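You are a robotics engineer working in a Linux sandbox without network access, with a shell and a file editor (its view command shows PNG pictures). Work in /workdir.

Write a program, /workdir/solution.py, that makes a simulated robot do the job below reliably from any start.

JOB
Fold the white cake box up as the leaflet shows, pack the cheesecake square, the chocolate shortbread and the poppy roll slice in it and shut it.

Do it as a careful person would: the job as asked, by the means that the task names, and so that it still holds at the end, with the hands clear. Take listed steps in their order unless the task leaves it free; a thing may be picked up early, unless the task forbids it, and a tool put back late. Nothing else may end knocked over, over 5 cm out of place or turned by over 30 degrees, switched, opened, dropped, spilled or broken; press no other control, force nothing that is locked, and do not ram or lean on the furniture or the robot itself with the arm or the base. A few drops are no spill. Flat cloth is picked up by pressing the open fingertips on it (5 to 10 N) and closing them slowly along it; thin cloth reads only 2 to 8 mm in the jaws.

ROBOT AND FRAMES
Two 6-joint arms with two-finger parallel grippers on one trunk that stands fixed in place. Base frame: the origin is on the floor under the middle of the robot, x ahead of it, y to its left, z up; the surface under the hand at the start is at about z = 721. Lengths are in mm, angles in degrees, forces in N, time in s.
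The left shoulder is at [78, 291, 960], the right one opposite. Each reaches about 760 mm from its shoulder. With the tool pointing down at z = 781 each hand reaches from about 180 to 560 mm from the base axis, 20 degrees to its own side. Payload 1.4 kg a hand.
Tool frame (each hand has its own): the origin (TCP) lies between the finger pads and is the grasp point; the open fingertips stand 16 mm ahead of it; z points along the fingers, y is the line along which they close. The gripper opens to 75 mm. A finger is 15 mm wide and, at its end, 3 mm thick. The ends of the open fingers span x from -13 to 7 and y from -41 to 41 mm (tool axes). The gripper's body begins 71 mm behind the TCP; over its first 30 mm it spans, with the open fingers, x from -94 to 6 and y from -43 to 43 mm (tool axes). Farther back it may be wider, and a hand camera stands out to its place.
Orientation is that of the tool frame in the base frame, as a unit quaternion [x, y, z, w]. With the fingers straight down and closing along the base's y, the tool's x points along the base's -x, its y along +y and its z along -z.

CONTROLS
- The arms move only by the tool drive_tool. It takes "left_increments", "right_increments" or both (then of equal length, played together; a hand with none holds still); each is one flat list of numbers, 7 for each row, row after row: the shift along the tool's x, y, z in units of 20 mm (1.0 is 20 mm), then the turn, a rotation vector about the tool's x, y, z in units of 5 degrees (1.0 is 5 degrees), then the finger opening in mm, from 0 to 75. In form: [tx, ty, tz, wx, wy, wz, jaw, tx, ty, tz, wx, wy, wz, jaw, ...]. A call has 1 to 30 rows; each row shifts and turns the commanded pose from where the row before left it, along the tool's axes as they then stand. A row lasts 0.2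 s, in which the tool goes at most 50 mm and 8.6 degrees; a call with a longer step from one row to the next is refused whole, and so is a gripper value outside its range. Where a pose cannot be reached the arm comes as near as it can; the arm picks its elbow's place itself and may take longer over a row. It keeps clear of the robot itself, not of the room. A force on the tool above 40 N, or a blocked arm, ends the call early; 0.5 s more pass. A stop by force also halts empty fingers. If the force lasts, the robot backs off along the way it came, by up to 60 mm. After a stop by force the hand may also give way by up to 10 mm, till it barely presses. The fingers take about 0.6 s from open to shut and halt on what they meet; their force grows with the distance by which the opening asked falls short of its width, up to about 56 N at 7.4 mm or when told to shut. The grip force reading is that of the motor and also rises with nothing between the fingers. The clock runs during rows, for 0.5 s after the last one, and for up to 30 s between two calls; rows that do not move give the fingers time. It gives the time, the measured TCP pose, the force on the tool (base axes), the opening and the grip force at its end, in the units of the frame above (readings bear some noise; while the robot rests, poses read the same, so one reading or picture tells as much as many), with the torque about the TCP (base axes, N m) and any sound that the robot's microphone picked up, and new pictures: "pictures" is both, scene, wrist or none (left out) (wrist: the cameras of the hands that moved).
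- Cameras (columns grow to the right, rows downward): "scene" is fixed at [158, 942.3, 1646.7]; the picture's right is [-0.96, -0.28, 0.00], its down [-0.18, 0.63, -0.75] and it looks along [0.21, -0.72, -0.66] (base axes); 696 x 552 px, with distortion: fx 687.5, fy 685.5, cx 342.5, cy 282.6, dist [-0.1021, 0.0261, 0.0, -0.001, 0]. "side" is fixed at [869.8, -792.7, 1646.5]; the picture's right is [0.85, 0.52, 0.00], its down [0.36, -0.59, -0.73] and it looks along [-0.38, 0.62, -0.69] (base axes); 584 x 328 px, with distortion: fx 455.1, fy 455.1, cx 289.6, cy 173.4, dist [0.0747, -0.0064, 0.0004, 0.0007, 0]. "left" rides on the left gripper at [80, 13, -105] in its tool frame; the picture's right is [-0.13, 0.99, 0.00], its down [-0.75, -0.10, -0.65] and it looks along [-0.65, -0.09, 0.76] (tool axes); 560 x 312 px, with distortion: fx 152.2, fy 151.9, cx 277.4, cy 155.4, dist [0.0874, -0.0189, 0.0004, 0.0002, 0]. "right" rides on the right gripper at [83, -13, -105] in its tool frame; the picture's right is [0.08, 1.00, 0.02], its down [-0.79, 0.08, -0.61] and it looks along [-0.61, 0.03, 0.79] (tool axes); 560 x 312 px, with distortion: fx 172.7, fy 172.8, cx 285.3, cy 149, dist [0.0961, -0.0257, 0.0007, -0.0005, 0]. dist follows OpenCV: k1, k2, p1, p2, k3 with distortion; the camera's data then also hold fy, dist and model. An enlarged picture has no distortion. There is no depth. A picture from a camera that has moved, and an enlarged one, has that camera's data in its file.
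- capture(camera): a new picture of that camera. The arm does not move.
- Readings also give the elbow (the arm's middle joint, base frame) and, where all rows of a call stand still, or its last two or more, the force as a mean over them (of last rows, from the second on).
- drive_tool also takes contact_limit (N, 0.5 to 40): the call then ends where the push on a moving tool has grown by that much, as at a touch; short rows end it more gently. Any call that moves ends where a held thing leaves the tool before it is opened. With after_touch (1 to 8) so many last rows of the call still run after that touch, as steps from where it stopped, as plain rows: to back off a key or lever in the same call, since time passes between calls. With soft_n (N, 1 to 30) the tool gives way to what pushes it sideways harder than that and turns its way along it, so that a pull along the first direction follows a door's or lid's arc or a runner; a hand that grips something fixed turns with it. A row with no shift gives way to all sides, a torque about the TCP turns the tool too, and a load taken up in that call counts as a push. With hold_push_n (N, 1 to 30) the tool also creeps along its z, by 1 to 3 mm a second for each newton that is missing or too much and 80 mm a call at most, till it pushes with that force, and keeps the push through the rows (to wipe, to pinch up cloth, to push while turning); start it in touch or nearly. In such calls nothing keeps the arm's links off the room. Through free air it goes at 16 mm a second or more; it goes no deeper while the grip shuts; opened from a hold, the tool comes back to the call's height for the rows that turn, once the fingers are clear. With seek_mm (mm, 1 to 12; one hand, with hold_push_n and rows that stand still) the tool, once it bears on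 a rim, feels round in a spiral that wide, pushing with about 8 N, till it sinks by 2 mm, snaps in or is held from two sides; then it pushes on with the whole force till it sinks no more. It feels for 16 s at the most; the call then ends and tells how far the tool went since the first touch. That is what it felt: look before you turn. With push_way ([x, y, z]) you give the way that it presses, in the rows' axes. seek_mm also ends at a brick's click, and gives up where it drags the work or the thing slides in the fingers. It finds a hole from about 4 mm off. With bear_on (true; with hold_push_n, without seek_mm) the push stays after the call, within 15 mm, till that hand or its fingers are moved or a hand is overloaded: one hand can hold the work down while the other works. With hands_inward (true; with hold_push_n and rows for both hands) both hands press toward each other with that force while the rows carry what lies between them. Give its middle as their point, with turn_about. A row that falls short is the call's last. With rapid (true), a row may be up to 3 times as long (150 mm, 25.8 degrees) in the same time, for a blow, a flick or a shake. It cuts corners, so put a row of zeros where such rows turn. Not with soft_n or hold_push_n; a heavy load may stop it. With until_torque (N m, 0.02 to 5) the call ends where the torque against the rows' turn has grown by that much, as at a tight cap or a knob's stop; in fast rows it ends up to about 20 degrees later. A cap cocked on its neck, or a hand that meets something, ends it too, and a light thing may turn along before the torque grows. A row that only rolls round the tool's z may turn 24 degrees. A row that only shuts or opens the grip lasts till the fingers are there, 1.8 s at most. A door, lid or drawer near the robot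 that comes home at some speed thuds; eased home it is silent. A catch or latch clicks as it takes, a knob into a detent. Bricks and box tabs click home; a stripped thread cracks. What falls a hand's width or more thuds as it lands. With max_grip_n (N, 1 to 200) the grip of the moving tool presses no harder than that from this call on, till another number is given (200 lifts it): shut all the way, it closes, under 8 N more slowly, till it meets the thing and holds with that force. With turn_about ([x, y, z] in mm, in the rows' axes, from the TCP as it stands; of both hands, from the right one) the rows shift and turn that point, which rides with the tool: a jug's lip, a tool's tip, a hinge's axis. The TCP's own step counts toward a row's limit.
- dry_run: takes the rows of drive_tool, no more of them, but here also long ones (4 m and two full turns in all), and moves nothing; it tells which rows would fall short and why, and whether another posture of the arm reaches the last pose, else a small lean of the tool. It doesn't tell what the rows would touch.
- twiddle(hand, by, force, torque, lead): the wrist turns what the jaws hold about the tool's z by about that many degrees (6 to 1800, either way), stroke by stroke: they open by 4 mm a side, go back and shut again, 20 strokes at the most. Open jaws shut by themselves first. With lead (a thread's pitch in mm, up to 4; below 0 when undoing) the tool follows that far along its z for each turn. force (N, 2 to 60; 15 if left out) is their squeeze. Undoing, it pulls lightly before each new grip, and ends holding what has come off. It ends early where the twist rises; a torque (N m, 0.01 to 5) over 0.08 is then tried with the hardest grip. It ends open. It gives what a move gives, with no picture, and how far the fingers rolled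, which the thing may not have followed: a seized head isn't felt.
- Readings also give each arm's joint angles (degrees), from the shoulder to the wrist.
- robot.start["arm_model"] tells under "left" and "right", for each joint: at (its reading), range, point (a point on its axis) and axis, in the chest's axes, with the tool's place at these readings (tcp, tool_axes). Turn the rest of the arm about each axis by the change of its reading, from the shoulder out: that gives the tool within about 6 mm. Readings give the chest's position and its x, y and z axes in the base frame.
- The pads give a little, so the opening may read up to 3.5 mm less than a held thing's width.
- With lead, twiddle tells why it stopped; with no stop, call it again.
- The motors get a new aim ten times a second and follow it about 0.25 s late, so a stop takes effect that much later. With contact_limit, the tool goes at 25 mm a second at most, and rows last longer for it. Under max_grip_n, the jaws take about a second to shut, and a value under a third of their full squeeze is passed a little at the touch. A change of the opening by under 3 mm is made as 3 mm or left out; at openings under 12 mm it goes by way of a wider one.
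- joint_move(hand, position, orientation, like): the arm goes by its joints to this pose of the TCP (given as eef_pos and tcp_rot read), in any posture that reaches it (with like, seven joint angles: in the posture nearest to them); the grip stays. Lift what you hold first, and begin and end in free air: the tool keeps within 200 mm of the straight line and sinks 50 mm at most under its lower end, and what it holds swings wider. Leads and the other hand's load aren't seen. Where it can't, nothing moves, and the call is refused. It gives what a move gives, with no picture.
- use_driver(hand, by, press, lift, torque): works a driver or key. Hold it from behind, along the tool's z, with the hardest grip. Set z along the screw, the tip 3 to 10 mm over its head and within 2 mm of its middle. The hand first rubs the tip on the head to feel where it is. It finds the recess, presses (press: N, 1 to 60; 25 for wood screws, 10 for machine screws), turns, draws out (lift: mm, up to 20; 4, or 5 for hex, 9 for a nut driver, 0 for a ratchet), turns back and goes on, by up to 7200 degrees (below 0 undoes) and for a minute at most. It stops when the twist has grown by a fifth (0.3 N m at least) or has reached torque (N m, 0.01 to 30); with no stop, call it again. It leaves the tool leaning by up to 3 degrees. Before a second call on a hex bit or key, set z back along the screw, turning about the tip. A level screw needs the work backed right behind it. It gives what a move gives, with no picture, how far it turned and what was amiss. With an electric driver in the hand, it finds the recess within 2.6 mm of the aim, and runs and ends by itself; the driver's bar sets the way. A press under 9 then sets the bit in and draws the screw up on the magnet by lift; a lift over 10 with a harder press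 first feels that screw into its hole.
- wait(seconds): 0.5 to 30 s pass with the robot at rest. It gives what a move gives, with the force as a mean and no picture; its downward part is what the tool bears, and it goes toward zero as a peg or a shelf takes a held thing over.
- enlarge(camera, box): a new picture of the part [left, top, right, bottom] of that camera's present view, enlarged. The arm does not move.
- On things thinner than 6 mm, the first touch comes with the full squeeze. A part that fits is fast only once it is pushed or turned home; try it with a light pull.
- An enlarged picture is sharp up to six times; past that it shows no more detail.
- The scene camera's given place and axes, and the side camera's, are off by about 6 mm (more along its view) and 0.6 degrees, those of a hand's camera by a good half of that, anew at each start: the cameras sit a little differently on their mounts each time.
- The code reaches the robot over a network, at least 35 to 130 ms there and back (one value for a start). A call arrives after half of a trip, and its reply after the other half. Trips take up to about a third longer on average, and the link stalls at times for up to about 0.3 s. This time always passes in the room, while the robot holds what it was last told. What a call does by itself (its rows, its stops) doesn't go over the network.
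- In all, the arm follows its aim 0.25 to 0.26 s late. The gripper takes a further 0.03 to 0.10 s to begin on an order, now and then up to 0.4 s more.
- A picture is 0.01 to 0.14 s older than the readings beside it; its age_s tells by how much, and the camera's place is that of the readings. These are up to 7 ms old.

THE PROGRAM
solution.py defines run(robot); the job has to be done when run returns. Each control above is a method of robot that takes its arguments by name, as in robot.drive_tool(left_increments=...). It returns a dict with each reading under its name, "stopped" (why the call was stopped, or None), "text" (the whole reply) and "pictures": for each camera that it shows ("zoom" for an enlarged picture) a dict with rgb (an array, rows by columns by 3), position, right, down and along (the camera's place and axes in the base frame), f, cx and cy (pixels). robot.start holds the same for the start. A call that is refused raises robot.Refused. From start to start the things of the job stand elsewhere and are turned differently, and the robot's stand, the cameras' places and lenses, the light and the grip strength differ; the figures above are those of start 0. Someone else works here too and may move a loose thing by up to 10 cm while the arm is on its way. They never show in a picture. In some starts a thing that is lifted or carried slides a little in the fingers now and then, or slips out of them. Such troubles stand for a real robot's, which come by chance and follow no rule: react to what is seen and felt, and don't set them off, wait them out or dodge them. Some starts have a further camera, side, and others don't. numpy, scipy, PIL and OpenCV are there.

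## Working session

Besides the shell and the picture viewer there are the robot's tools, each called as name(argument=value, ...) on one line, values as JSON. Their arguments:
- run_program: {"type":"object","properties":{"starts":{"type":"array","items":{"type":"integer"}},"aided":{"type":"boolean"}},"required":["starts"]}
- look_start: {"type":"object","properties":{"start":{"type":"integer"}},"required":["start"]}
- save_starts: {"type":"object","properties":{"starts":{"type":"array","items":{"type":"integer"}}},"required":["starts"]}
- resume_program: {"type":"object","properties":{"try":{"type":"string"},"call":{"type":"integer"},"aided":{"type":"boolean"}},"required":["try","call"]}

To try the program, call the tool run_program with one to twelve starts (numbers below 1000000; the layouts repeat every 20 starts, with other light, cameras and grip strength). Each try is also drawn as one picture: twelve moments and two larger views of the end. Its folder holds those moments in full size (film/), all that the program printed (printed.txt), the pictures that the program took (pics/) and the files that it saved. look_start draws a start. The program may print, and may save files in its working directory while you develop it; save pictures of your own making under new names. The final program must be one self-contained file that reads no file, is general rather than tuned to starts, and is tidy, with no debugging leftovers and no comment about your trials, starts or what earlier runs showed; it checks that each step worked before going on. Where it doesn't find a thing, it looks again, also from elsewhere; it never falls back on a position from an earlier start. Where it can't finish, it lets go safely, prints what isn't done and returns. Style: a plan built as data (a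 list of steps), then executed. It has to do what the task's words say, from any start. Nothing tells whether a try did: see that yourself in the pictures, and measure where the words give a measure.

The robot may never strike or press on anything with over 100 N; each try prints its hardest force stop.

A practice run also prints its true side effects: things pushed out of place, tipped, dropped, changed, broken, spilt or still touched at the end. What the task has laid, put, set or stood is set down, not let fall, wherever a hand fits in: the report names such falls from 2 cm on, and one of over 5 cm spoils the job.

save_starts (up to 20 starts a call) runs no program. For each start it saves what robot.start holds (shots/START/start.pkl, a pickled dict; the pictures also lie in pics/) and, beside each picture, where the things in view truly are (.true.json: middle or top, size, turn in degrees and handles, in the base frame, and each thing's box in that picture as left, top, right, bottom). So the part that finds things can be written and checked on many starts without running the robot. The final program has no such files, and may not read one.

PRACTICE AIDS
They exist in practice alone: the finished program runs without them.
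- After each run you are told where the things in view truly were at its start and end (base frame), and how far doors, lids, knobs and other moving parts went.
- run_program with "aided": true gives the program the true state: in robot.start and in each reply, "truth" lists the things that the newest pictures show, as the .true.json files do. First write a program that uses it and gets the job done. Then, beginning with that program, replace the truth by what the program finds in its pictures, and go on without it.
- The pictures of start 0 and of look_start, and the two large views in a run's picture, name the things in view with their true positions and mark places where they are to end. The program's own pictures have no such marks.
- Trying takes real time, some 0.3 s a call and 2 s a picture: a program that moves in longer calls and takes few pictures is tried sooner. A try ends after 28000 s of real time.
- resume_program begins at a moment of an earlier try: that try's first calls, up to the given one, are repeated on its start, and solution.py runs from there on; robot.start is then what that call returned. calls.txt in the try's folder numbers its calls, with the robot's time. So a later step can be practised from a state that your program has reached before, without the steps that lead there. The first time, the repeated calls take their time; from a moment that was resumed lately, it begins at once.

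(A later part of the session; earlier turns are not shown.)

run_program(starts=[180,182,184,185,187,188,189,190,191,193,194,197], aided=true)

```text
start 180: the program ran to its end; ended at 1123 s after 727 calls; force stops 0; side effects: none; picture: runs/071_start180/film.png
truly, at the start (base frame, mm): white cake box middle [351.0, 98.0, 722.0], turned 177.0 degrees; cheesecake square middle [565.0, 124.0, 735.0], turned -146.0 degrees; white cake box inside top [351.0, 97.0, 723.0], turned 177.0 degrees; chocolate shortbread middle [541.0, -19.0, 734.0], turned 62.0 degrees; poppy roll slice middle [508.0, -118.0, 733.0], turned -67.0 degrees; white cake box front wall middle [357.0, 214.0, 722.0], turned to -0.0 degrees (shut 90.0, open 0.0); white cake box wall top middle [358.0, 242.0, 722.0], turned to -0.0 degrees (shut 90.0, open 0.0); white cake box lid middle [340.0, -129.0, 722.0], turned to 0.0 degrees (shut 90.0, open 0.0); white cake box inner wall middle [360.0, 270.0, 722.0], turned to -0.0 degrees (shut 90.0, open 0.0); white cake box back wall middle [345.0, -17.0, 722.0], turned to -0.0 degrees (shut 90.0, open 0.0); white cake box right front ear middle [245.0, 220.0, 722.0], turned to -0.0 degrees (shut 90.0, open 0.0); white cake box right lid wing middle [236.0, -128.0, 722.0], turned to 0.0 degrees (shut 90.0, open 0.0); white cake box right back ear middle [234.0, -11.0, 722.0], turned to 0.0 degrees (shut 90.0, open 0.0); white cake box left lid wing middle [443.0, -138.0, 722.0], turned to 0.0 degrees (shut 90.0, open 0.0); white cake box left front ear middle [469.0, 209.0, 722.0], turned to -0.0 degrees (shut 90.0, open 0.0); white cake box right side middle [239.0, 104.0, 722.0], turned to 0.0 degrees (shut 90.0,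 open 0.0)
truly, at the end (base frame, mm): white cake box middle [361.0, 140.0, 722.0], turned -179.0 degrees; cheesecake square middle [397.0, 106.0, 735.0], turned -89.0 degrees; white cake box inside top [361.0, 139.0, 723.0], turned -179.0 degrees; poppy roll slice middle [361.0, 166.0, 733.0], turned 8.0 degrees; white cake box wall top middle [360.0, 228.0, 774.0], turned to 87.1 degrees (shut 90.0, open 0.0); white cake box lid flap middle [360.0, 221.0, 755.0], turned to 88.2 degrees (shut 90.0, open 0.0); white cake box front wall middle [360.0, 230.0, 748.0], turned to 89.5 degrees (shut 90.0, open 0.0); white cake box inner wall middle [360.0, 225.0, 749.0], turned to 92.1 degrees (shut 90.0, open 0.0); fork middle [133.0, -510.0, 768.0], turned -11.0 degrees; white cake box right lid wing middle [281.0, 138.0, 755.0], turned to 98.3 degrees (shut 90.0, open 0.0); white cake box left front ear middle [417.0, 228.0, 748.0], turned to 89.6 degrees (shut 90.0, open 0.0); white cake box right side middle [275.0, 139.0, 748.0], turned to 90.0 degrees (shut 90.0, open 0.0); white cake box lid middle [361.0, 134.0, 775.0], turned to 91.5 degrees (shut 90.0, open 0.0); white cake box left lid wing middle [441.0, 139.0, 755.0], turned to 96.8 degrees (shut 90.0, open 0.0); white cake box left side middle [447.0, 141.0, 748.0], turned to 90.2 degrees (shut 90.0, open 0.0); white cake box back wall middle [362.0, 49.0, 748.0], turned to 87.7 degrees (shut 90.0, open 0.0)
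truly, parts that move: white cake box front wall turns from 90 (shut) to 0 (open) degrees: -0 at the start, -0 to 90.3 on the way, 89.5 at the end; white cake box wall top turns from 90 (shut) to 0 (open) degrees: -0 at the start, -0 to 100.6 on the way, 87.1 at the end; white cake box lid turns from 90 (shut) to 0 (open) degrees: 0 at the start, -3 to 91.5 on the way, 91.5 at the end; white cake box inner wall turns from 90 (shut) to 0 (open) degrees: -0 at the start, -0 to 108.1 on the way, 92.1 at the end; white cake box back wall turns from 90 (shut) to 0 (open) degrees: -0 at the start, -20.6 to 90.5 on the way, 87.7 at the end; white cake box right front ear turns from 90 (shut) to 0 (open) degrees: -0 at the start, -21.9 to 159.1 on the way, 89.6 at the end; white cake box right lid wing turns from 90 (shut) to 0 (open) degrees: 0 at the start, 0 to 167.9 on the way, 98.3 at the end; white cake box right back ear turns from 90 (shut) to 0 (open) degrees: 0 at the start, -22.4 to 160.5 on the way, 89.5 at the end
The box is folded, packed and shut.

start 182: the program ran to its end; ended at 1158 s after 726 calls; force stops 0; side effects: none; picture: runs/071_start182/film.png
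truly, at the start (base frame, mm): white cake box middle [308.0, 171.0, 714.0], turned -174.0 degrees; cheesecake square middle [480.0, 250.0, 727.0], turned 11.0 degrees; white cake box inside top [308.0, 169.0, 715.0], turned -174.0 degrees; chocolate shortbread middle [465.0, 411.0, 722.0], turned 90.0 degrees; poppy roll slice middle [507.0, 70.0, 725.0], turned -1.0 degrees; white cake box back wall middle [319.0, 55.0, 714.0], turned to -0.0 degrees (shut 90.0, open 0.0); white cake box right back ear middle [208.0, 45.0, 714.0], turned to 0.0 degrees (shut 90.0, open 0.0); white cake box lid middle [330.0, -56.0, 714.0], turned to 0.0 degrees (shut 90.0, open 0.0); white cake box right lid wing middle [228.0, -70.0, 714.0], turned to 0.0 degrees (shut 90.0, open 0.0); white cake box inner wall middle [291.0, 342.0, 714.0], turned to -0.0 degrees (shut 90.0, open 0.0); white cake box wall top middle [294.0, 314.0, 714.0], turned to -0.0 degrees (shut 90.0, open 0.0); white cake box front wall middle [297.0, 286.0, 714.0], turned to -0.0 degrees (shut 90.0, open 0.0); white cake box left front ear middle [408.0, 297.0, 714.0], turned to -0.0 degrees (shut 90.0, open 0.0); white cake box right side middle [196.0, 160.0, 714.0], turned to 0.0 degrees (shut 90.0, open 0.0); white cake box left back ear middle [430.0, 67.0, 714.0], turned to 0.0 degrees (shut 90.0, open 0.0); white cake box left lid wing middle [434.0, -50.0, 714.0], turned to 0.0 degrees (shut 90.0, open 0.0)
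truly, at the end (base frame, mm): white cake box middle [354.0, 213.0, 714.0], turned -167.0 degrees; cheesecake square middle [397.0, 187.0, 727.0], turned 14.0 degrees; poppy roll slice middle [347.0, 239.0, 725.0], turned -59.0 degrees; white cake box wall top middle [334.0, 298.0, 766.0], turned to 88.6 degrees (shut 90.0, open 0.0); white cake box lid flap middle [335.0, 292.0, 748.0], turned to 88.7 degrees (shut 90.0, open 0.0); white cake box front wall middle [333.0, 300.0, 740.0], turned to 89.5 degrees (shut 90.0, open 0.0); fork middle [351.0, -408.0, 759.0], turned 13.0 degrees; white cake box inner wall middle [335.0, 295.0, 740.0], turned to 90.6 degrees (shut 90.0, open 0.0); white cake box lid middle [355.0, 208.0, 768.0], turned to 91.0 degrees (shut 90.0, open 0.0); white cake box right lid wing middle [277.0, 193.0, 747.0], turned to 97.6 degrees (shut 90.0, open 0.0); white cake box right side middle [270.0, 193.0, 740.0], turned to 89.7 degrees (shut 90.0, open 0.0); white cake box left lid wing middle [432.0, 230.0, 747.0], turned to 97.8 degrees (shut 90.0, open 0.0); white cake box left side middle [438.0, 233.0, 740.0], turned to 90.5 degrees (shut 90.0, open 0.0); white cake box right back ear middle [317.0, 115.0, 739.0], turned to 89.5 degrees (shut 90.0, open 0.0); white cake box back wall middle [375.0, 125.0, 740.0], turned to 87.6 degrees (shut 90.0, open 0.0); white cake box left back ear middle [431.0, 141.0, 739.0], turned to 89.5 degrees (shut 90.0, open 0.0)
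truly, parts that move: white cake box back wall turns from 90 (shut) to 0 (open) degrees: -0 at the start, -18.6 to 90.5 on the way, 87.6 at the end; white cake box right back ear turns from 90 (shut) to 0 (open) degrees: 0 at the start, -16.6 to 160 on the way, 89.5 at the end; white cake box lid turns from 90 (shut) to 0 (open) degrees: 0 at the start, -2.1 to 91 on the way, 91 at the end; white cake box right lid wing turns from 90 (shut) to 0 (open) degrees: 0 at the start, 0 to 167 on the way, 97.6 at the end; white cake box inner wall turns from 90 (shut) to 0 (open) degrees: -0 at the start, -0 to 107.8 on the way, 90.6 at the end; white cake box wall top turns from 90 (shut) to 0 (open) degrees: -0 at the start, -0 to 101.5 on the way, 88.6 at the end; white cake box front wall turns from 90 (shut) to 0 (open) degrees: -0 at the start, -0 to 90.2 on the way, 89.5 at the end; white cake box left front ear turns from 90 (shut) to 0 (open) degrees: -0 at the start, -22.9 to 160.1 on the way, 89.6 at the end
The box is folded, packed and shut.

start 184: the program ran to its end; ended at 1278 s after 810 calls; force stops 0; side effects: none; picture: runs/071_start184/film.png
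truly, at the start (base frame, mm): white cake box middle [399.0, -67.0, 725.0], turned -179.0 degrees; cheesecake square middle [650.0, 23.0, 735.0], turned 171.0 degrees; white cake box inside top [399.0, -68.0, 726.0], turned -179.0 degrees; chocolate shortbread middle [607.0, -240.0, 736.0], turned 90.0 degrees; poppy roll slice middle [529.0, -297.0, 737.0], turned 88.0 degrees; white cake box right front ear middle [286.0, 48.0, 725.0], turned to -0.0 degrees (shut 90.0, open 0.0); white cake box right side middle [287.0, -68.0, 725.0], turned to 0.0 degrees (shut 90.0, open 0.0); white cake box front wall middle [398.0, 49.0, 725.0], turned to -0.0 degrees (shut 90.0, open 0.0); white cake box wall top middle [397.0, 77.0, 725.0], turned to 0.0 degrees (shut 90.0, open 0.0); white cake box inner wall middle [397.0, 105.0, 725.0], turned to 0.0 degrees (shut 90.0, open 0.0); white cake box right back ear middle [289.0, -183.0, 725.0], turned to 0.0 degrees (shut 90.0, open 0.0); white cake box right lid wing middle [299.0, -300.0, 725.0], turned to 0.0 degrees (shut 90.0, open 0.0); white cake box left front ear middle [509.0, 51.0, 725.0], turned to -0.0 degrees (shut 90.0, open 0.0); white cake box lid middle [402.0, -295.0, 725.0], turned to 0.0 degrees (shut 90.0, open 0.0); white cake box back wall middle [401.0, -183.0, 725.0], turned to 0.0 degrees (shut 90.0, open 0.0); white cake box left side middle [511.0, -65.0, 725.0], turned to -0.0 degrees (shut 90.0, open 0.0)
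truly, at the end (base frame, mm): white cake box middle [373.0, 146.0, 725.0], turned -180.0 degrees; cheesecake square middle [411.0, 110.0, 737.0], turned 179.0 degrees; white cake box inside top [373.0, 145.0, 726.0], turned -180.0 degrees; chocolate shortbread middle [341.0, 110.0, 736.0], turned 90.0 degrees; poppy roll slice middle [370.0, 178.0, 737.0], turned 146.0 degrees; white cake box wall top middle [373.0, 234.0, 777.0], turned to 89.2 degrees (shut 90.0, open 0.0); white cake box right front ear middle [316.0, 233.0, 751.0], turned to 89.6 degrees (shut 90.0, open 0.0); white cake box lid flap middle [373.0, 227.0, 756.0], turned to 87.9 degrees (shut 90.0, open 0.0); white cake box front wall middle [373.0, 236.0, 751.0], turned to 89.5 degrees (shut 90.0, open 0.0); white cake box inner wall middle [373.0, 231.0, 752.0], turned to 90.0 degrees (shut 90.0, open 0.0); white cake box right lid wing middle [293.0, 144.0, 757.0], turned to 97.8 degrees (shut 90.0, open 0.0); white cake box left front ear middle [429.0, 234.0, 751.0], turned to 89.6 degrees (shut 90.0, open 0.0); white cake box right side middle [287.0, 146.0, 751.0], turned to 90.7 degrees (shut 90.0, open 0.0); white cake box lid middle [373.0, 140.0, 778.0], turned to 91.9 degrees (shut 90.0, open 0.0); white cake box left lid wing middle [453.0, 145.0, 757.0], turned to 98.6 degrees (shut 90.0, open 0.0); white cake box left side middle [459.0, 146.0, 751.0], turned to 90.9 degrees (shut 90.0, open 0.0)
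truly, parts that move: white cake box right front ear turns from 90 (shut) to 0 (open) degrees: -0 at the start, -27.6 to 159.7 on the way, 89.6 at the end; white cake box right side turns from 90 (shut) to 0 (open) degrees: 0 at the start, 0 to 152.9 on the way, 90.7 at the end; white cake box front wall turns from 90 (shut) to 0 (open) degrees: -0 at the start, -0 to 90.5 on the way, 89.5 at the end; white cake box wall top turns from 90 (shut) to 0 (open) degrees: 0 at the start, 0 to 101.7 on the way, 89.2 at the end; white cake box inner wall turns from 90 (shut) to 0 (open) degrees: 0 at the start, 0 to 106.8 on the way, 90 at the end; white cake box right back ear turns from 90 (shut) to 0 (open) degrees: 0 at the start, -28.1 to 158.5 on the way, 89.5 at the end; white cake box right lid wing turns from 90 (shut) to 0 (open) degrees: 0 at the start, 0 to 167.1 on the way, 97.8 at the end; white cake box left front ear turns from 90 (shut) to 0 (open) degrees: -0 at the start, -27.5 to 160.1 on the way, 89.6 at the end
The box is folded, packed and shut.

start 185: the program ran to its end; ended at 1246 s after 787 calls; force stops 0; side effects: none; picture: runs/071_start185/film.png
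truly, at the start (base frame, mm): white cake box middle [418.0, -66.0, 721.0], turned 171.0 degrees; cheesecake square middle [598.0, 92.0, 734.0], turned -85.0 degrees; white cake box inside top [418.0, -68.0, 722.0], turned 171.0 degrees; chocolate shortbread middle [497.0, 198.0, 730.0], turned 73.0 degrees; poppy roll slice middle [683.0, -8.0, 733.0], turned -28.0 degrees; white cake box right front ear middle [326.0, 66.0, 721.0], turned to -0.0 degrees (shut 90.0, open 0.0); white cake box inner wall middle [445.0, 104.0, 721.0], turned to -0.0 degrees (shut 90.0, open 0.0); white cake box wall top middle [441.0, 76.0, 721.0], turned to -0.0 degrees (shut 90.0, open 0.0); white cake box front wall middle [437.0, 48.0, 721.0], turned to -0.0 degrees (shut 90.0, open 0.0); white cake box right side middle [308.0, -49.0, 721.0], turned to 0.0 degrees (shut 90.0, open 0.0); white cake box right back ear middle [290.0, -162.0, 721.0], turned to 0.0 degrees (shut 90.0, open 0.0); white cake box left front ear middle [547.0, 31.0, 721.0], turned to -0.0 degrees (shut 90.0, open 0.0); white cake box back wall middle [400.0, -181.0, 721.0], turned to -0.0 degrees (shut 90.0, open 0.0); white cake box right lid wing middle [280.0, -279.0, 721.0], turned to 0.0 degrees (shut 90.0, open 0.0); white cake box left side middle [529.0, -84.0, 721.0], turned to -0.0 degrees (shut 90.0, open 0.0); white cake box lid middle [382.0, -291.0, 721.0], turned to -0.0 degrees (shut 90.0, open 0.0)
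truly, at the end (base frame, mm): white cake box middle [355.0, 101.0, 721.0], turned -177.0 degrees; cheesecake square middle [392.0, 68.0, 734.0], turned -88.0 degrees; white cake box inside top [355.0, 100.0, 722.0], turned -177.0 degrees; chocolate shortbread middle [323.0, 64.0, 732.0], turned 91.0 degrees; poppy roll slice middle [351.0, 130.0, 733.0], turned 36.0 degrees; white cake box wall top middle [351.0, 189.0, 773.0], turned to 89.0 degrees (shut 90.0, open 0.0); white cake box right front ear middle [294.0, 186.0, 747.0], turned to 89.6 degrees (shut 90.0, open 0.0); white cake box front wall middle [351.0, 191.0, 747.0], turned to 89.5 degrees (shut 90.0, open 0.0); white cake box inner wall middle [351.0, 186.0, 747.0], turned to 90.2 degrees (shut 90.0, open 0.0); white cake box lid flap middle [351.0, 182.0, 749.0], turned to 87.1 degrees (shut 90.0, open 0.0); white cake box left front ear middle [407.0, 191.0, 746.0], turned to 89.6 degrees (shut 90.0, open 0.0); white cake box right lid wing middle [275.0, 95.0, 751.0], turned to 96.2 degrees (shut 90.0, open 0.0); white cake box right side middle [269.0, 97.0, 747.0], turned to 89.4 degrees (shut 90.0, open 0.0); white cake box lid middle [355.0, 96.0, 772.0], turned to 92.8 degrees (shut 90.0, open 0.0); leaflet middle [559.0, 371.0, 853.0], turned 130.0 degrees; white cake box left lid wing middle [435.0, 103.0, 751.0], turned to 96.6 degrees (shut 90.0, open 0.0)
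truly, parts that move: white cake box right front ear turns from 90 (shut) to 0 (open) degrees: -0 at the start, -17.6 to 159.6 on the way, 89.6 at the end; white cake box inner wall turns from 90 (shut) to 0 (open) degrees: -0 at the start, -0 to 107.5 on the way, 90.2 at the end; white cake box wall top turns from 90 (shut) to 0 (open) degrees: -0 at the start, -0 to 101.5 on the way, 89 at the end; white cake box front wall turns from 90 (shut) to 0 (open) degrees: -0 at the start, -0 to 90.5 on the way, 89.5 at the end; white cake box right side turns from 90 (shut) to 0 (open) degrees: 0 at the start, 0 to 148.6 on the way, 89.4 at the end; white cake box right back ear turns from 90 (shut) to 0 (open) degrees: 0 at the start, -18.1 to 159.4 on the way, 89.5 at the end; white cake box left front ear turns from 90 (shut) to 0 (open) degrees: -0 at the start, -21.7 to 159.3 on the way, 89.6 at the end; white cake box back wall turns from 90 (shut) to 0 (open) degrees: -0 at the start, -7.2 to 90.5 on the way, 87.7 at the end
The box is folded, packed and shut.

start 187: the program ran to its end; ended at 75 s after 61 calls; force stops 0; side effects: none; picture: runs/071_start187/film.png
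truly, at the start (base frame, mm): white cake box middle [356.0, 236.0, 721.0], turned -178.0 degrees; cheesecake square middle [510.0, -99.0, 732.0], turned 75.0 degrees; white cake box inside top [356.0, 235.0, 722.0], turned -178.0 degrees; chocolate shortbread middle [543.0, 101.0, 733.0], turned -89.0 degrees; poppy roll slice middle [534.0, 275.0, 733.0], turned 113.0 degrees; white cake box right lid wing middle [260.0, 2.0, 721.0], turned to 0.0 degrees (shut 90.0, open 0.0); white cake box front wall middle [353.0, 352.0, 721.0], turned to -0.0 degrees (shut 90.0, open 0.0); white cake box lid middle [363.0, 9.0, 721.0], turned to 0.0 degrees (shut 90.0, open 0.0); white cake box right side middle [244.0, 233.0, 721.0], turned to 0.0 degrees (shut 90.0, open 0.0); white cake box wall top middle [352.0, 380.0, 721.0], turned to -0.0 degrees (shut 90.0, open 0.0); white cake box right front ear middle [241.0, 349.0, 721.0], turned to -0.0 degrees (shut 90.0, open 0.0); white cake box lid flap middle [366.0, -99.0, 721.0], turned to 0.0 degrees (shut 90.0, open 0.0); white cake box inner wall middle [351.0, 408.0, 721.0], turned to -0.0 degrees (shut 90.0, open 0.0); white cake box right back ear middle [248.0, 118.0, 721.0], turned to 0.0 degrees (shut 90.0, open 0.0); white cake box left side middle [468.0, 239.0, 721.0], turned to 0.0 degrees (shut 90.0, open 0.0); white cake box left front ear middle [465.0, 356.0, 721.0], turned to -0.0 degrees (shut 90.0, open 0.0)
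truly, at the end (base frame, mm): white cake box middle [356.0, 236.0, 721.0], turned -178.0 degrees; cheesecake square middle [510.0, -99.0, 732.0], turned 75.0 degrees; white cake box inside top [356.0, 235.0, 722.0], turned -178.0 degrees; chocolate shortbread middle [543.0, 101.0, 733.0], turned -89.0 degrees; poppy roll slice middle [534.0, 275.0, 733.0], turned 113.0 degrees; fork middle [260.0, -468.0, 766.0], turned 2.0 degrees; white cake box right front ear middle [241.0, 349.0, 721.0], turned to -0.0 degrees (shut 90.0, open 0.0); white cake box front wall middle [353.0, 352.0, 721.0], turned to -0.0 degrees (shut 90.0, open 0.0); white cake box wall top middle [352.0, 380.0, 721.0], turned to -0.0 degrees (shut 90.0, open 0.0); white cake box inner wall middle [351.0, 408.0, 721.0], turned to -0.0 degrees (shut 90.0, open 0.0); white cake box right side middle [244.0, 233.0, 721.0], turned to 0.0 degrees (shut 90.0, open 0.0); white cake box left front ear middle [465.0, 356.0, 721.0], turned to -0.0 degrees (shut 90.0, open 0.0); white cake box left side middle [468.0, 239.0, 721.0], turned to 0.0 degrees (shut 90.0, open 0.0); white cake box right back ear middle [248.0, 118.0, 721.0], turned to 0.0 degrees (shut 90.0, open 0.0); white cake box back wall middle [360.0, 121.0, 721.0], turned to -0.0 degrees (shut 90.0, open 0.0); white cake box lid flap middle [366.0, -99.0, 721.0], turned to 0.0 degrees (shut 90.0, open 0.0)
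truly, parts that move: white cake box right lid wing turns from 90 (shut) to 0 (open) degrees: 0 at the start, 0 to 0 on the way, 0 at the end; white cake box front wall turns from 90 (shut) to 0 (open) degrees: -0 at the start, -0 to -0 on the way, -0 at the end; white cake box lid turns from 90 (shut) to 0 (open) degrees: 0 at the start, 0 to 0 on the way, 0 at the end; white cake box right side turns from 90 (shut) to 0 (open) degrees: 0 at the start, 0 to 0 on the way, 0 at the end; white cake box wall top turns from 90 (shut) to 0 (open) degrees: -0 at the start, -0 to -0 on the way, -0 at the end; white cake box right front ear turns from 90 (shut) to 0 (open) degrees: -0 at the start, -0 to -0 on the way, -0 at the end; white cake box lid flap turns from 90 (shut) to 0 (open) degrees: 0 at the start, 0 to 0 on the way, 0 at the end; white cake box inner wall turns from 90 (shut) to 0 (open) degrees: -0 at the start, -0 to -0 on the way, -0 at the end
Trouble on trying to find the blank: the flat blank is not seen lying still
Trouble on trying to find the blank: the flat blank is not seen lying still
Trouble on trying to find the blank: the flat blank is not seen lying still
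Trouble on trying to find the blank: the flat blank is not seen lying still
Stopped, since 4 tries to find the blank have failed. Not done: find the blank; take the pastries off the card; prise the far side off the table; stand the far side up; crease the far side square; prise the near side off the table; stand the near side up; crease the near side square; turn the far front ear in; turn the near front ear in; roll the front wall over the ears; turn the far back ear in; turn the near back ear in; raise the back wall and the lid; prise the far wing off the table; stand the far wing up; crease the far wing square; prise the near wing off the table; stand the near wing up; crease the near wing square; prise the flap off the table; stand the flap up; pack the cheesecake square; pack the chocolate shortbread; pack the poppy roll slice; shut the lid

start 188: the program ran to its end; ended at 573 s after 359 calls; force stops 4, the hardest at 47 N; side effects: none; picture: runs/071_start188/film.png
truly, at the start (base frame, mm): white cake box middle [427.0, 169.0, 712.0], turned 149.0 degrees; cheesecake square middle [642.0, 137.0, 725.0], turned -83.0 degrees; white cake box inside top [426.0, 168.0, 713.0], turned 149.0 degrees; chocolate shortbread middle [577.0, -158.0, 722.0], turned 84.0 degrees; poppy roll slice middle [635.0, -17.0, 723.0], turned -151.0 degrees; white cake box right side middle [331.0, 227.0, 712.0], turned to 0.0 degrees (shut 90.0, open 0.0); white cake box lid flap middle [252.0, -118.0, 712.0], turned to 0.0 degrees (shut 90.0, open 0.0); white cake box lid middle [309.0, -26.0, 712.0], turned to 0.0 degrees (shut 90.0, open 0.0); white cake box right front ear middle [392.0, 326.0, 712.0], turned to -0.0 degrees (shut 90.0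, open 0.0); white cake box right back ear middle [272.0, 129.0, 712.0], turned to 0.0 degrees (shut 90.0, open 0.0); white cake box right lid wing middle [218.0, 25.0, 712.0], turned to 0.0 degrees (shut 90.0, open 0.0); white cake box front wall middle [487.0, 268.0, 712.0], turned to -0.0 degrees (shut 90.0, open 0.0); white cake box left lid wing middle [395.0, -83.0, 712.0], turned to 0.0 degrees (shut 90.0, open 0.0); white cake box back wall middle [367.0, 70.0, 712.0], turned to -0.0 degrees (shut 90.0, open 0.0); white cake box wall top middle [502.0, 292.0, 712.0], turned to -0.0 degrees (shut 90.0, open 0.0); white cake box inner wall middle [516.0, 316.0, 712.0], turned to -0.0 degrees (shut 90.0, open 0.0)
truly, at the end (base frame, mm): white cake box middle [365.0, 138.0, 712.0], turned -180.0 degrees; cheesecake square middle [642.0, 137.0, 725.0], turned -83.0 degrees; white cake box inside top [365.0, 137.0, 713.0], turned -180.0 degrees; chocolate shortbread middle [577.0, -158.0, 722.0], turned 84.0 degrees; poppy roll slice middle [635.0, -17.0, 723.0], turned -151.0 degrees; white cake box inner wall middle [365.0, 252.0, 782.0], turned to 1.5 degrees (shut 90.0, open 0.0); white cake box right front ear middle [297.0, 223.0, 747.0], turned to 93.5 degrees (shut 90.0, open 0.0); white cake box wall top middle [364.0, 260.0, 755.0], turned to 53.7 degrees (shut 90.0, open 0.0); fork middle [270.0, -498.0, 757.0], turned -7.0 degrees; white cake box front wall middle [365.0, 244.0, 732.0], turned to 51.4 degrees (shut 90.0, open 0.0); white cake box lid flap middle [368.0, -197.0, 712.0], turned to 0.0 degrees (shut 90.0, open 0.0); white cake box left front ear middle [423.0, 224.0, 739.0], turned to 93.5 degrees (shut 90.0, open 0.0); white cake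 box right side middle [270.0, 138.0, 736.0], turned to 68.6 degrees (shut 90.0, open 0.0); white cake box right lid wing middle [264.0, -94.0, 712.0], turned to 0.3 degrees (shut 90.0, open 0.0); white cake box lid middle [367.0, -89.0, 712.0], turned to 0.0 degrees (shut 90.0, open 0.0); white cake box left side middle [453.0, 139.0, 738.0], turned to 87.4 degrees (shut 90.0, open 0.0)
truly, parts that move: white cake box right side turns from 90 (shut) to 0 (open) degrees: 0 at the start, 0 to 123.9 on the way, 68.6 at the end; white cake box lid flap turns from 90 (shut) to 0 (open) degrees: 0 at the start, 0 to 0 on the way, 0 at the end; white cake box lid turns from 90 (shut) to 0 (open) degrees: 0 at the start, -0.2 to 0.1 on the way, 0 at the end; white cake box right front ear turns from 90 (shut) to 0 (open) degrees: -0 at the start, -0 to 159.4 on the way, 93.5 at the end; white cake box right back ear turns from 90 (shut) to 0 (open) degrees: 0 at the start, -0.8 to 0 on the way, -0.8 at the end; white cake box right lid wing turns from 90 (shut) to 0 (open) degrees: 0 at the start, 0 to 0.3 on the way, 0.3 at the end; white cake box front wall turns from 90 (shut) to 0 (open) degrees: -0 at the start, -0 to 91 on the way, 51.4 at the end; white cake box left lid wing turns from 90 (shut) to 0 (open) degrees: 0 at the start, 0 to 0.2 on the way, 0.2 at the end
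Trouble on trying to roll the front wall over the ears: stopped in row 5 (left hand): the force on the tool passed its limit at 41 N (the readings are from after the stop); the commanded pose is now the measured one
Trouble on trying to roll the front wall over the ears: stopped in row 2 (left hand): the force on the tool passed its limit at 47 N (the readings are from after the stop); the commanded pose is now the measured one
Trouble on trying to roll the front wall over the ears: stopped in row 22 (left hand): the force on the tool passed its limit at 46 N (the readings are from after the stop); the commanded pose is now the measured one
Trouble on trying to roll the front wall over the ears: stopped in row 5 (left hand): the force on the tool passed its limit at 42 N (the readings are from after the stop); the commanded pose is now the measured one
Stopped, since 4 tries to roll the front wall over the ears have failed. Not done: roll the front wall over the ears; turn the far back ear in; turn the near back ear in; raise the back wall and the lid; prise the far wing off the table; stand the far wing up; crease the far wing square; prise the near wing off the table; stand the near wing up; crease the near wing square; prise the flap off the table; stand the flap up; pack the cheesecake square; pack the chocolate shortbread; pack the poppy roll slice; shut the lid

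start 189: the program ran to its end; ended at 1273 s after 814 calls; force stops 0; side effects: none; picture: runs/071_start189/film.png
truly, at the start (base frame, mm): white cake box middle [313.0, 30.0, 724.0], turned -163.0 degrees; cheesecake square middle [511.0, -46.0, 736.0], turned -121.0 degrees; white cake box inside top [313.0, 29.0, 725.0], turned -163.0 degrees; chocolate shortbread middle [483.0, 66.0, 736.0], turned -83.0 degrees; poppy roll slice middle [454.0, 216.0, 736.0], turned -22.0 degrees; white cake box inner wall middle [262.0, 194.0, 724.0], turned to -0.0 degrees (shut 90.0, open 0.0); white cake box left front ear middle [385.0, 175.0, 724.0], turned to -0.0 degrees (shut 90.0, open 0.0); white cake box wall top middle [270.0, 168.0, 724.0], turned to -0.0 degrees (shut 90.0, open 0.0); white cake box right side middle [206.0, -3.0, 724.0], turned to -0.0 degrees (shut 90.0, open 0.0); white cake box right back ear middle [240.0, -113.0, 724.0], turned to 0.0 degrees (shut 90.0, open 0.0); white cake box front wall middle [278.0, 141.0, 724.0], turned to -0.0 degrees (shut 90.0, open 0.0); white cake box back wall middle [347.0, -80.0, 724.0], turned to -0.0 degrees (shut 90.0, open 0.0); white cake box left side middle [420.0, 63.0, 724.0], turned to -0.0 degrees (shut 90.0, open 0.0); white cake box right front ear middle [171.0, 108.0, 724.0], turned to -0.0 degrees (shut 90.0, open 0.0); white cake box right lid wing middle [283.0, -222.0, 724.0], turned to 0.0 degrees (shut 90.0, open 0.0); white cake box lid middle [380.0, -187.0, 724.0], turned to 0.0 degrees (shut 90.0, open 0.0)
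truly, at the end (base frame, mm): white cake box middle [318.0, 103.0, 724.0], turned -168.0 degrees; cheesecake square middle [361.0, 75.0, 736.0], turned -166.0 degrees; white cake box inside top [318.0, 102.0, 725.0], turned -168.0 degrees; chocolate shortbread middle [290.0, 61.0, 736.0], turned -77.0 degrees; poppy roll slice middle [309.0, 132.0, 736.0], turned -85.0 degrees; white cake box wall top middle [301.0, 189.0, 776.0], turned to 88.6 degrees (shut 90.0, open 0.0); white cake box front wall middle [300.0, 191.0, 750.0], turned to 89.5 degrees (shut 90.0, open 0.0); white cake box inner wall middle [301.0, 186.0, 751.0], turned to 90.6 degrees (shut 90.0, open 0.0); white cake box lid flap middle [302.0, 183.0, 750.0], turned to 86.5 degrees (shut 90.0, open 0.0); white cake box left front ear middle [356.0, 200.0, 750.0], turned to 89.6 degrees (shut 90.0, open 0.0); fork middle [368.0, -502.0, 769.0], turned 29.0 degrees; white cake box lid middle [319.0, 98.0, 774.0], turned to 93.4 degrees (shut 90.0, open 0.0); white cake box right lid wing middle [241.0, 85.0, 754.0], turned to 98.6 degrees (shut 90.0, open 0.0); white cake box right side middle [234.0, 86.0, 750.0], turned to 89.4 degrees (shut 90.0, open 0.0); white cake box left lid wing middle [397.0, 117.0, 754.0], turned to 97.7 degrees (shut 90.0, open 0.0); white cake box left side middle [402.0, 120.0, 750.0], turned to 90.9 degrees (shut 90.0, open 0.0)
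truly, parts that move: white cake box inner wall turns from 90 (shut) to 0 (open) degrees: -0 at the start, -0 to 108.2 on the way, 90.6 at the end; white cake box left front ear turns from 90 (shut) to 0 (open) degrees: -0 at the start, -26.7 to 158.6 on the way, 89.6 at the end; white cake box wall top turns from 90 (shut) to 0 (open) degrees: -0 at the start, -0 to 101.6 on the way, 88.6 at the end; white cake box right side turns from 90 (shut) to 0 (open) degrees: -0 at the start, -0 to 146.6 on the way, 89.4 at the end; white cake box right back ear turns from 90 (shut) to 0 (open) degrees: 0 at the start, -12.7 to 159 on the way, 89.5 at the end; white cake box front wall turns from 90 (shut) to 0 (open) degrees: -0 at the start, -0 to 90.5 on the way, 89.5 at the end; white cake box back wall turns from 90 (shut) to 0 (open) degrees: -0 at the start, -19.1 to 90.5 on the way, 87.8 at the end; white cake box left side turns from 90 (shut) to 0 (open) degrees: -0 at the start, -0 to 152.1 on the way, 90.9 at the end
The box is folded, packed and shut.

start 190: the program ran to its end; ended at 532 s after 360 calls; force stops 0; side effects: none; picture: runs/071_start190/film.png
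truly, at the start (base frame, mm): white cake box middle [365.0, 168.0, 718.0], turned 164.0 degrees; cheesecake square middle [557.0, 148.0, 729.0], turned -171.0 degrees; white cake box inside top [364.0, 167.0, 719.0], turned 164.0 degrees; chocolate shortbread middle [514.0, -57.0, 730.0], turned -109.0 degrees; poppy roll slice middle [434.0, -184.0, 729.0], turned 0.0 degrees; white cake box right side middle [257.0, 199.0, 718.0], turned to 0.0 degrees (shut 90.0, open 0.0); white cake box back wall middle [332.0, 57.0, 718.0], turned to -0.0 degrees (shut 90.0, open 0.0); white cake box front wall middle [397.0, 279.0, 718.0], turned to -0.0 degrees (shut 90.0, open 0.0); white cake box left side middle [472.0, 136.0, 718.0], turned to 0.0 degrees (shut 90.0, open 0.0); white cake box right back ear middle [225.0, 89.0, 718.0], turned to 0.0 degrees (shut 90.0, open 0.0); folded daffodil napkin middle [464.0, -571.0, 832.0], turned 45.0 degrees; white cake box wall top middle [405.0, 306.0, 718.0], turned to -0.0 degrees (shut 90.0, open 0.0); white cake box right front ear middle [290.0, 311.0, 718.0], turned to -0.0 degrees (shut 90.0, open 0.0); fork middle [77.0, -498.0, 764.0], turned -15.0 degrees; white cake box left back ear middle [440.0, 26.0, 718.0], turned to 0.0 degrees (shut 90.0, open 0.0); white cake box left front ear middle [505.0, 248.0, 718.0], turned to -0.0 degrees (shut 90.0, open 0.0)
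truly, at the end (base frame, mm): white cake box middle [429.0, 147.0, 718.0], turned 154.0 degrees; cheesecake square middle [571.0, 140.0, 729.0], turned -165.0 degrees; white cake box inside top [429.0, 146.0, 719.0], turned 154.0 degrees; chocolate shortbread middle [514.0, -57.0, 730.0], turned -109.0 degrees; poppy roll slice middle [450.0, -204.0, 728.0], turned -6.0 degrees; white cake box right front ear middle [390.0, 295.0, 740.0], turned to -1.3 degrees (shut 90.0, open 0.0); white cake box right side middle [340.0, 190.0, 741.0], turned to 60.3 degrees (shut 90.0, open 0.0); fork middle [77.0, -498.0, 764.0], turned -15.0 degrees; white cake box lid flap middle [284.0, -155.0, 718.0], turned to 0.1 degrees (shut 90.0, open 0.0); white cake box right back ear middle [290.0, 86.0, 741.0], turned to 0.2 degrees (shut 90.0, open 0.0); white cake box front wall middle [479.0, 251.0, 719.0], turned to 0.8 degrees (shut 90.0, open 0.0); white cake box wall top middle [492.0, 277.0, 719.0], turned to 0.9 degrees (shut 90.0, open 0.0); folded daffodil napkin middle [464.0, -571.0, 832.0], turned 45.0 degrees; white cake box inner wall middle [504.0, 302.0, 720.0], turned to 0.0 degrees (shut 90.0, open 0.0); white cake box left lid wing middle [422.0, -106.0, 718.0], turned to -0.1 degrees (shut 90.0, open 0.0); white cake box lid middle [330.0, -58.0, 718.0], turned to -0.0 degrees (shut 90.0, open 0.0)
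truly, parts that move: white cake box right side turns from 90 (shut) to 0 (open) degrees: 0 at the start, 0 to 127.9 on the way, 60.3 at the end; white cake box back wall turns from 90 (shut) to 0 (open) degrees: -0 at the start, -3.7 to 0.5 on the way, 0 at the end; white cake box front wall turns from 90 (shut) to 0 (open) degrees: -0 at the start, -0 to 3.4 on the way, 0.8 at the end; white cake box left side turns from 90 (shut) to 0 (open) degrees: 0 at the start, 0 to 152.8 on the way, 88.8 at the end; white cake box right back ear turns from 90 (shut) to 0 (open) degrees: 0 at the start, 0 to 0.2 on the way, 0.2 at the end; white cake box wall top turns from 90 (shut) to 0 (open) degrees: -0 at the start, -0.1 to 0.9 on the way, 0.9 at the end; white cake box right front ear turns from 90 (shut) to 0 (open) degrees: -0 at the start, -4.5 to 0.3 on the way, -1.3 at the end; white cake box left back ear turns from 90 (shut) to 0 (open) degrees: 0 at the start, -27.6 to 0 on the way, -9.2 at the end
Stopped, since 4 tries to stand the near side up have failed. Not done: stand the near side up; crease the near side square; turn the far front ear in; turn the near front ear in; roll the front wall over the ears; turn the far back ear in; turn the near back ear in; raise the back wall and the lid; prise the far wing off the table; stand the far wing up; crease the far wing square; prise the near wing off the table; stand the near wing up; crease the near wing square; prise the flap off the table; stand the flap up; pack the cheesecake square; pack the chocolate shortbread; pack the poppy roll slice; shut the lid

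start 191: the program ran to its end; ended at 1063 s after 692 calls; force stops 0; side effects: none; picture: runs/071_start191/film.png
truly, at the start (base frame, mm): white cake box middle [291.0, 139.0, 721.0], turned -172.0 degrees; cheesecake square middle [519.0, 40.0, 734.0], turned -83.0 degrees; white cake box inside top [291.0, 138.0, 722.0], turned -172.0 degrees; chocolate shortbread middle [495.0, 227.0, 733.0], turned 104.0 degrees; poppy roll slice middle [523.0, -107.0, 731.0], turned -107.0 degrees; white cake box left front ear middle [387.0, 269.0, 721.0], turned to -0.0 degrees (shut 90.0, open 0.0); white cake box left side middle [402.0, 154.0, 721.0], turned to 0.0 degrees (shut 90.0, open 0.0); white cake box lid middle [321.0, -86.0, 721.0], turned to 0.0 degrees (shut 90.0, open 0.0); white cake box front wall middle [276.0, 254.0, 721.0], turned to -0.0 degrees (shut 90.0, open 0.0); white cake box wall top middle [272.0, 282.0, 721.0], turned to -0.0 degrees (shut 90.0, open 0.0); white cake box inner wall middle [269.0, 310.0, 721.0], turned to -0.0 degrees (shut 90.0, open 0.0); white cake box left lid wing middle [424.0, -77.0, 721.0], turned to 0.0 degrees (shut 90.0, open 0.0); white cake box right lid wing middle [219.0, -104.0, 721.0], turned to 0.0 degrees (shut 90.0, open 0.0); white cake box back wall middle [306.0, 25.0, 721.0], turned to -0.0 degrees (shut 90.0, open 0.0); white cake box lid flap middle [335.0, -193.0, 721.0], turned to 0.0 degrees (shut 90.0, open 0.0); white cake box left back ear middle [417.0, 40.0, 721.0], turned to 0.0 degrees (shut 90.0, open 0.0)
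truly, at the end (base frame, mm): white cake box middle [351.0, 153.0, 721.0], turned -178.0 degrees; cheesecake square middle [386.0, 119.0, 734.0], turned -89.0 degrees; white cake box inside top [352.0, 152.0, 722.0], turned -178.0 degrees; chocolate shortbread middle [319.0, 117.0, 733.0], turned 91.0 degrees; poppy roll slice middle [347.0, 186.0, 733.0], turned -15.0 degrees; fork middle [273.0, -471.0, 766.0], turned 7.0 degrees; white cake box wall top middle [348.0, 241.0, 773.0], turned to 87.5 degrees (shut 90.0, open 0.0); white cake box right front ear middle [291.0, 238.0, 747.0], turned to 89.6 degrees (shut 90.0, open 0.0); white cake box lid flap middle [348.0, 234.0, 756.0], turned to 88.9 degrees (shut 90.0, open 0.0); white cake box front wall middle [348.0, 243.0, 747.0], turned to 89.5 degrees (shut 90.0, open 0.0); white cake box inner wall middle [348.0, 238.0, 748.0], turned to 91.7 degrees (shut 90.0, open 0.0); white cake box left front ear middle [405.0, 243.0, 746.0], turned to 89.6 degrees (shut 90.0, open 0.0); white cake box right lid wing middle [272.0, 149.0, 755.0], turned to 98.3 degrees (shut 90.0, open 0.0); white cake box right side middle [265.0, 150.0, 747.0], turned to 89.8 degrees (shut 90.0, open 0.0); white cake box lid middle [352.0, 148.0, 775.0], turned to 90.7 degrees (shut 90.0, open 0.0); white cake box left lid wing middle [432.0, 155.0, 755.0], turned to 95.9 degrees (shut 90.0, open 0.0)
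truly, parts that move: white cake box left front ear turns from 90 (shut) to 0 (open) degrees: -0 at the start, -20.1 to 159.5 on the way, 89.6 at the end; white cake box left side turns from 90 (shut) to 0 (open) degrees: 0 at the start, 0 to 149.6 on the way, 90.8 at the end; white cake box lid turns from 90 (shut) to 0 (open) degrees: 0 at the start, -1.8 to 90.7 on the way, 90.7 at the end; white cake box front wall turns from 90 (shut) to 0 (open) degrees: -0 at the start, -1.4 to 90.4 on the way, 89.5 at the end; white cake box wall top turns from 90 (shut) to 0 (open) degrees: -0 at the start, -0 to 101.5 on the way, 87.5 at the end; white cake box inner wall turns from 90 (shut) to 0 (open) degrees: -0 at the start, -0 to 107.3 on the way, 91.7 at the end; white cake box left lid wing turns from 90 (shut) to 0 (open) degrees: 0 at the start, 0 to 163.7 on the way, 95.9 at the end; white cake box right lid wing turns from 90 (shut) to 0 (open) degrees: 0 at the start, 0 to 168.1 on the way, 98.3 at the end
The box is folded, packed and shut.

start 193: the program ran to its end; ended at 1251 s after 763 calls; force stops 0; side effects: none; picture: runs/071_start193/film.png
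truly, at the start (base frame, mm): white cake box middle [345.0, 120.0, 721.0], turned 155.0 degrees; cheesecake square middle [375.0, -227.0, 733.0], turned -51.0 degrees; white cake box inside top [344.0, 119.0, 722.0], turned 155.0 degrees; chocolate shortbread middle [541.0, -11.0, 733.0], turned -112.0 degrees; poppy roll slice middle [590.0, 154.0, 731.0], turned -14.0 degrees; white cake box left lid wing middle [340.0, -134.0, 721.0], turned to 0.0 degrees (shut 90.0, open 0.0); white cake box front wall middle [394.0, 224.0, 721.0], turned to -0.0 degrees (shut 90.0, open 0.0); white cake box lid middle [248.0, -87.0, 721.0], turned to 0.0 degrees (shut 90.0, open 0.0); white cake box left back ear middle [397.0, -32.0, 721.0], turned to 0.0 degrees (shut 90.0, open 0.0); white cake box wall top middle [406.0, 250.0, 721.0], turned to -0.0 degrees (shut 90.0, open 0.0); white cake box back wall middle [296.0, 15.0, 721.0], turned to -0.0 degrees (shut 90.0, open 0.0); white cake box right side middle [244.0, 167.0, 721.0], turned to 0.0 degrees (shut 90.0, open 0.0); white cake box left side middle [446.0, 72.0, 721.0], turned to -0.0 degrees (shut 90.0, open 0.0); white cake box inner wall middle [418.0, 275.0, 721.0], turned to -0.0 degrees (shut 90.0, open 0.0); white cake box right front ear middle [293.0, 273.0, 721.0], turned to -0.0 degrees (shut 90.0, open 0.0); white cake box left front ear middle [496.0, 178.0, 721.0], turned to -0.0 degrees (shut 90.0, open 0.0)
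truly, at the end (base frame, mm): white cake box middle [396.0, 126.0, 721.0], turned 177.0 degrees; white cake box inside top [396.0, 125.0, 722.0], turned 177.0 degrees; chocolate shortbread middle [359.0, 95.0, 733.0], turned -93.0 degrees; poppy roll slice middle [395.0, 156.0, 733.0], turned -57.0 degrees; white cake box right front ear middle [344.0, 216.0, 747.0], turned to 89.6 degrees (shut 90.0, open 0.0); white cake box wall top middle [401.0, 214.0, 774.0], turned to 88.0 degrees (shut 90.0, open 0.0); white cake box lid flap middle [400.0, 207.0, 758.0], turned to 89.2 degrees (shut 90.0, open 0.0); white cake box front wall middle [401.0, 216.0, 748.0], turned to 89.5 degrees (shut 90.0, open 0.0); white cake box inner wall middle [400.0, 211.0, 748.0], turned to 91.2 degrees (shut 90.0, open 0.0); fork middle [115.0, -506.0, 767.0], turned -14.0 degrees; white cake box right lid wing middle [316.0, 129.0, 756.0], turned to 97.7 degrees (shut 90.0, open 0.0); white cake box right side middle [310.0, 131.0, 748.0], turned to 90.0 degrees (shut 90.0, open 0.0); white cake box left front ear middle [457.0, 210.0, 747.0], turned to 89.6 degrees (shut 90.0, open 0.0); white cake box lid middle [396.0, 120.0, 777.0], turned to 90.3 degrees (shut 90.0, open 0.0); white cake box left lid wing middle [476.0, 121.0, 756.0], turned to 96.5 degrees (shut 90.0, open 0.0); white cake box right back ear middle [333.0, 42.0, 747.0], turned to 89.5 degrees (shut 90.0, open 0.0)
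truly, parts that move: white cake box left lid wing turns from 90 (shut) to 0 (open) degrees: 0 at the start, 0 to 165 on the way, 96.5 at the end; white cake box front wall turns from 90 (shut) to 0 (open) degrees: -0 at the start, -0 to 90.3 on the way, 89.5 at the end; white cake box lid turns from 90 (shut) to 0 (open) degrees: 0 at the start, -2.9 to 90.3 on the way, 90.3 at the end; white cake box left back ear turns from 90 (shut) to 0 (open) degrees: 0 at the start, -24.6 to 159.8 on the way, 89.5 at the end; white cake box wall top turns from 90 (shut) to 0 (open) degrees: -0 at the start, -0 to 101.1 on the way, 88 at the end; white cake box back wall turns from 90 (shut) to 0 (open) degrees: -0 at the start, -15 to 90.5 on the way, 87.6 at the end; white cake box right side turns from 90 (shut) to 0 (open) degrees: 0 at the start, 0 to 150.9 on the way, 90 at the end; white cake box left side turns from 90 (shut) to 0 (open) degrees: -0 at the start, -0 to 151 on the way, 90.4 at the end
The box is folded, packed and shut.

start 194: the program ran to its end; ended at 1238 s after 926 calls; force stops 0; side effects: none; picture: runs/071_start194/film.png
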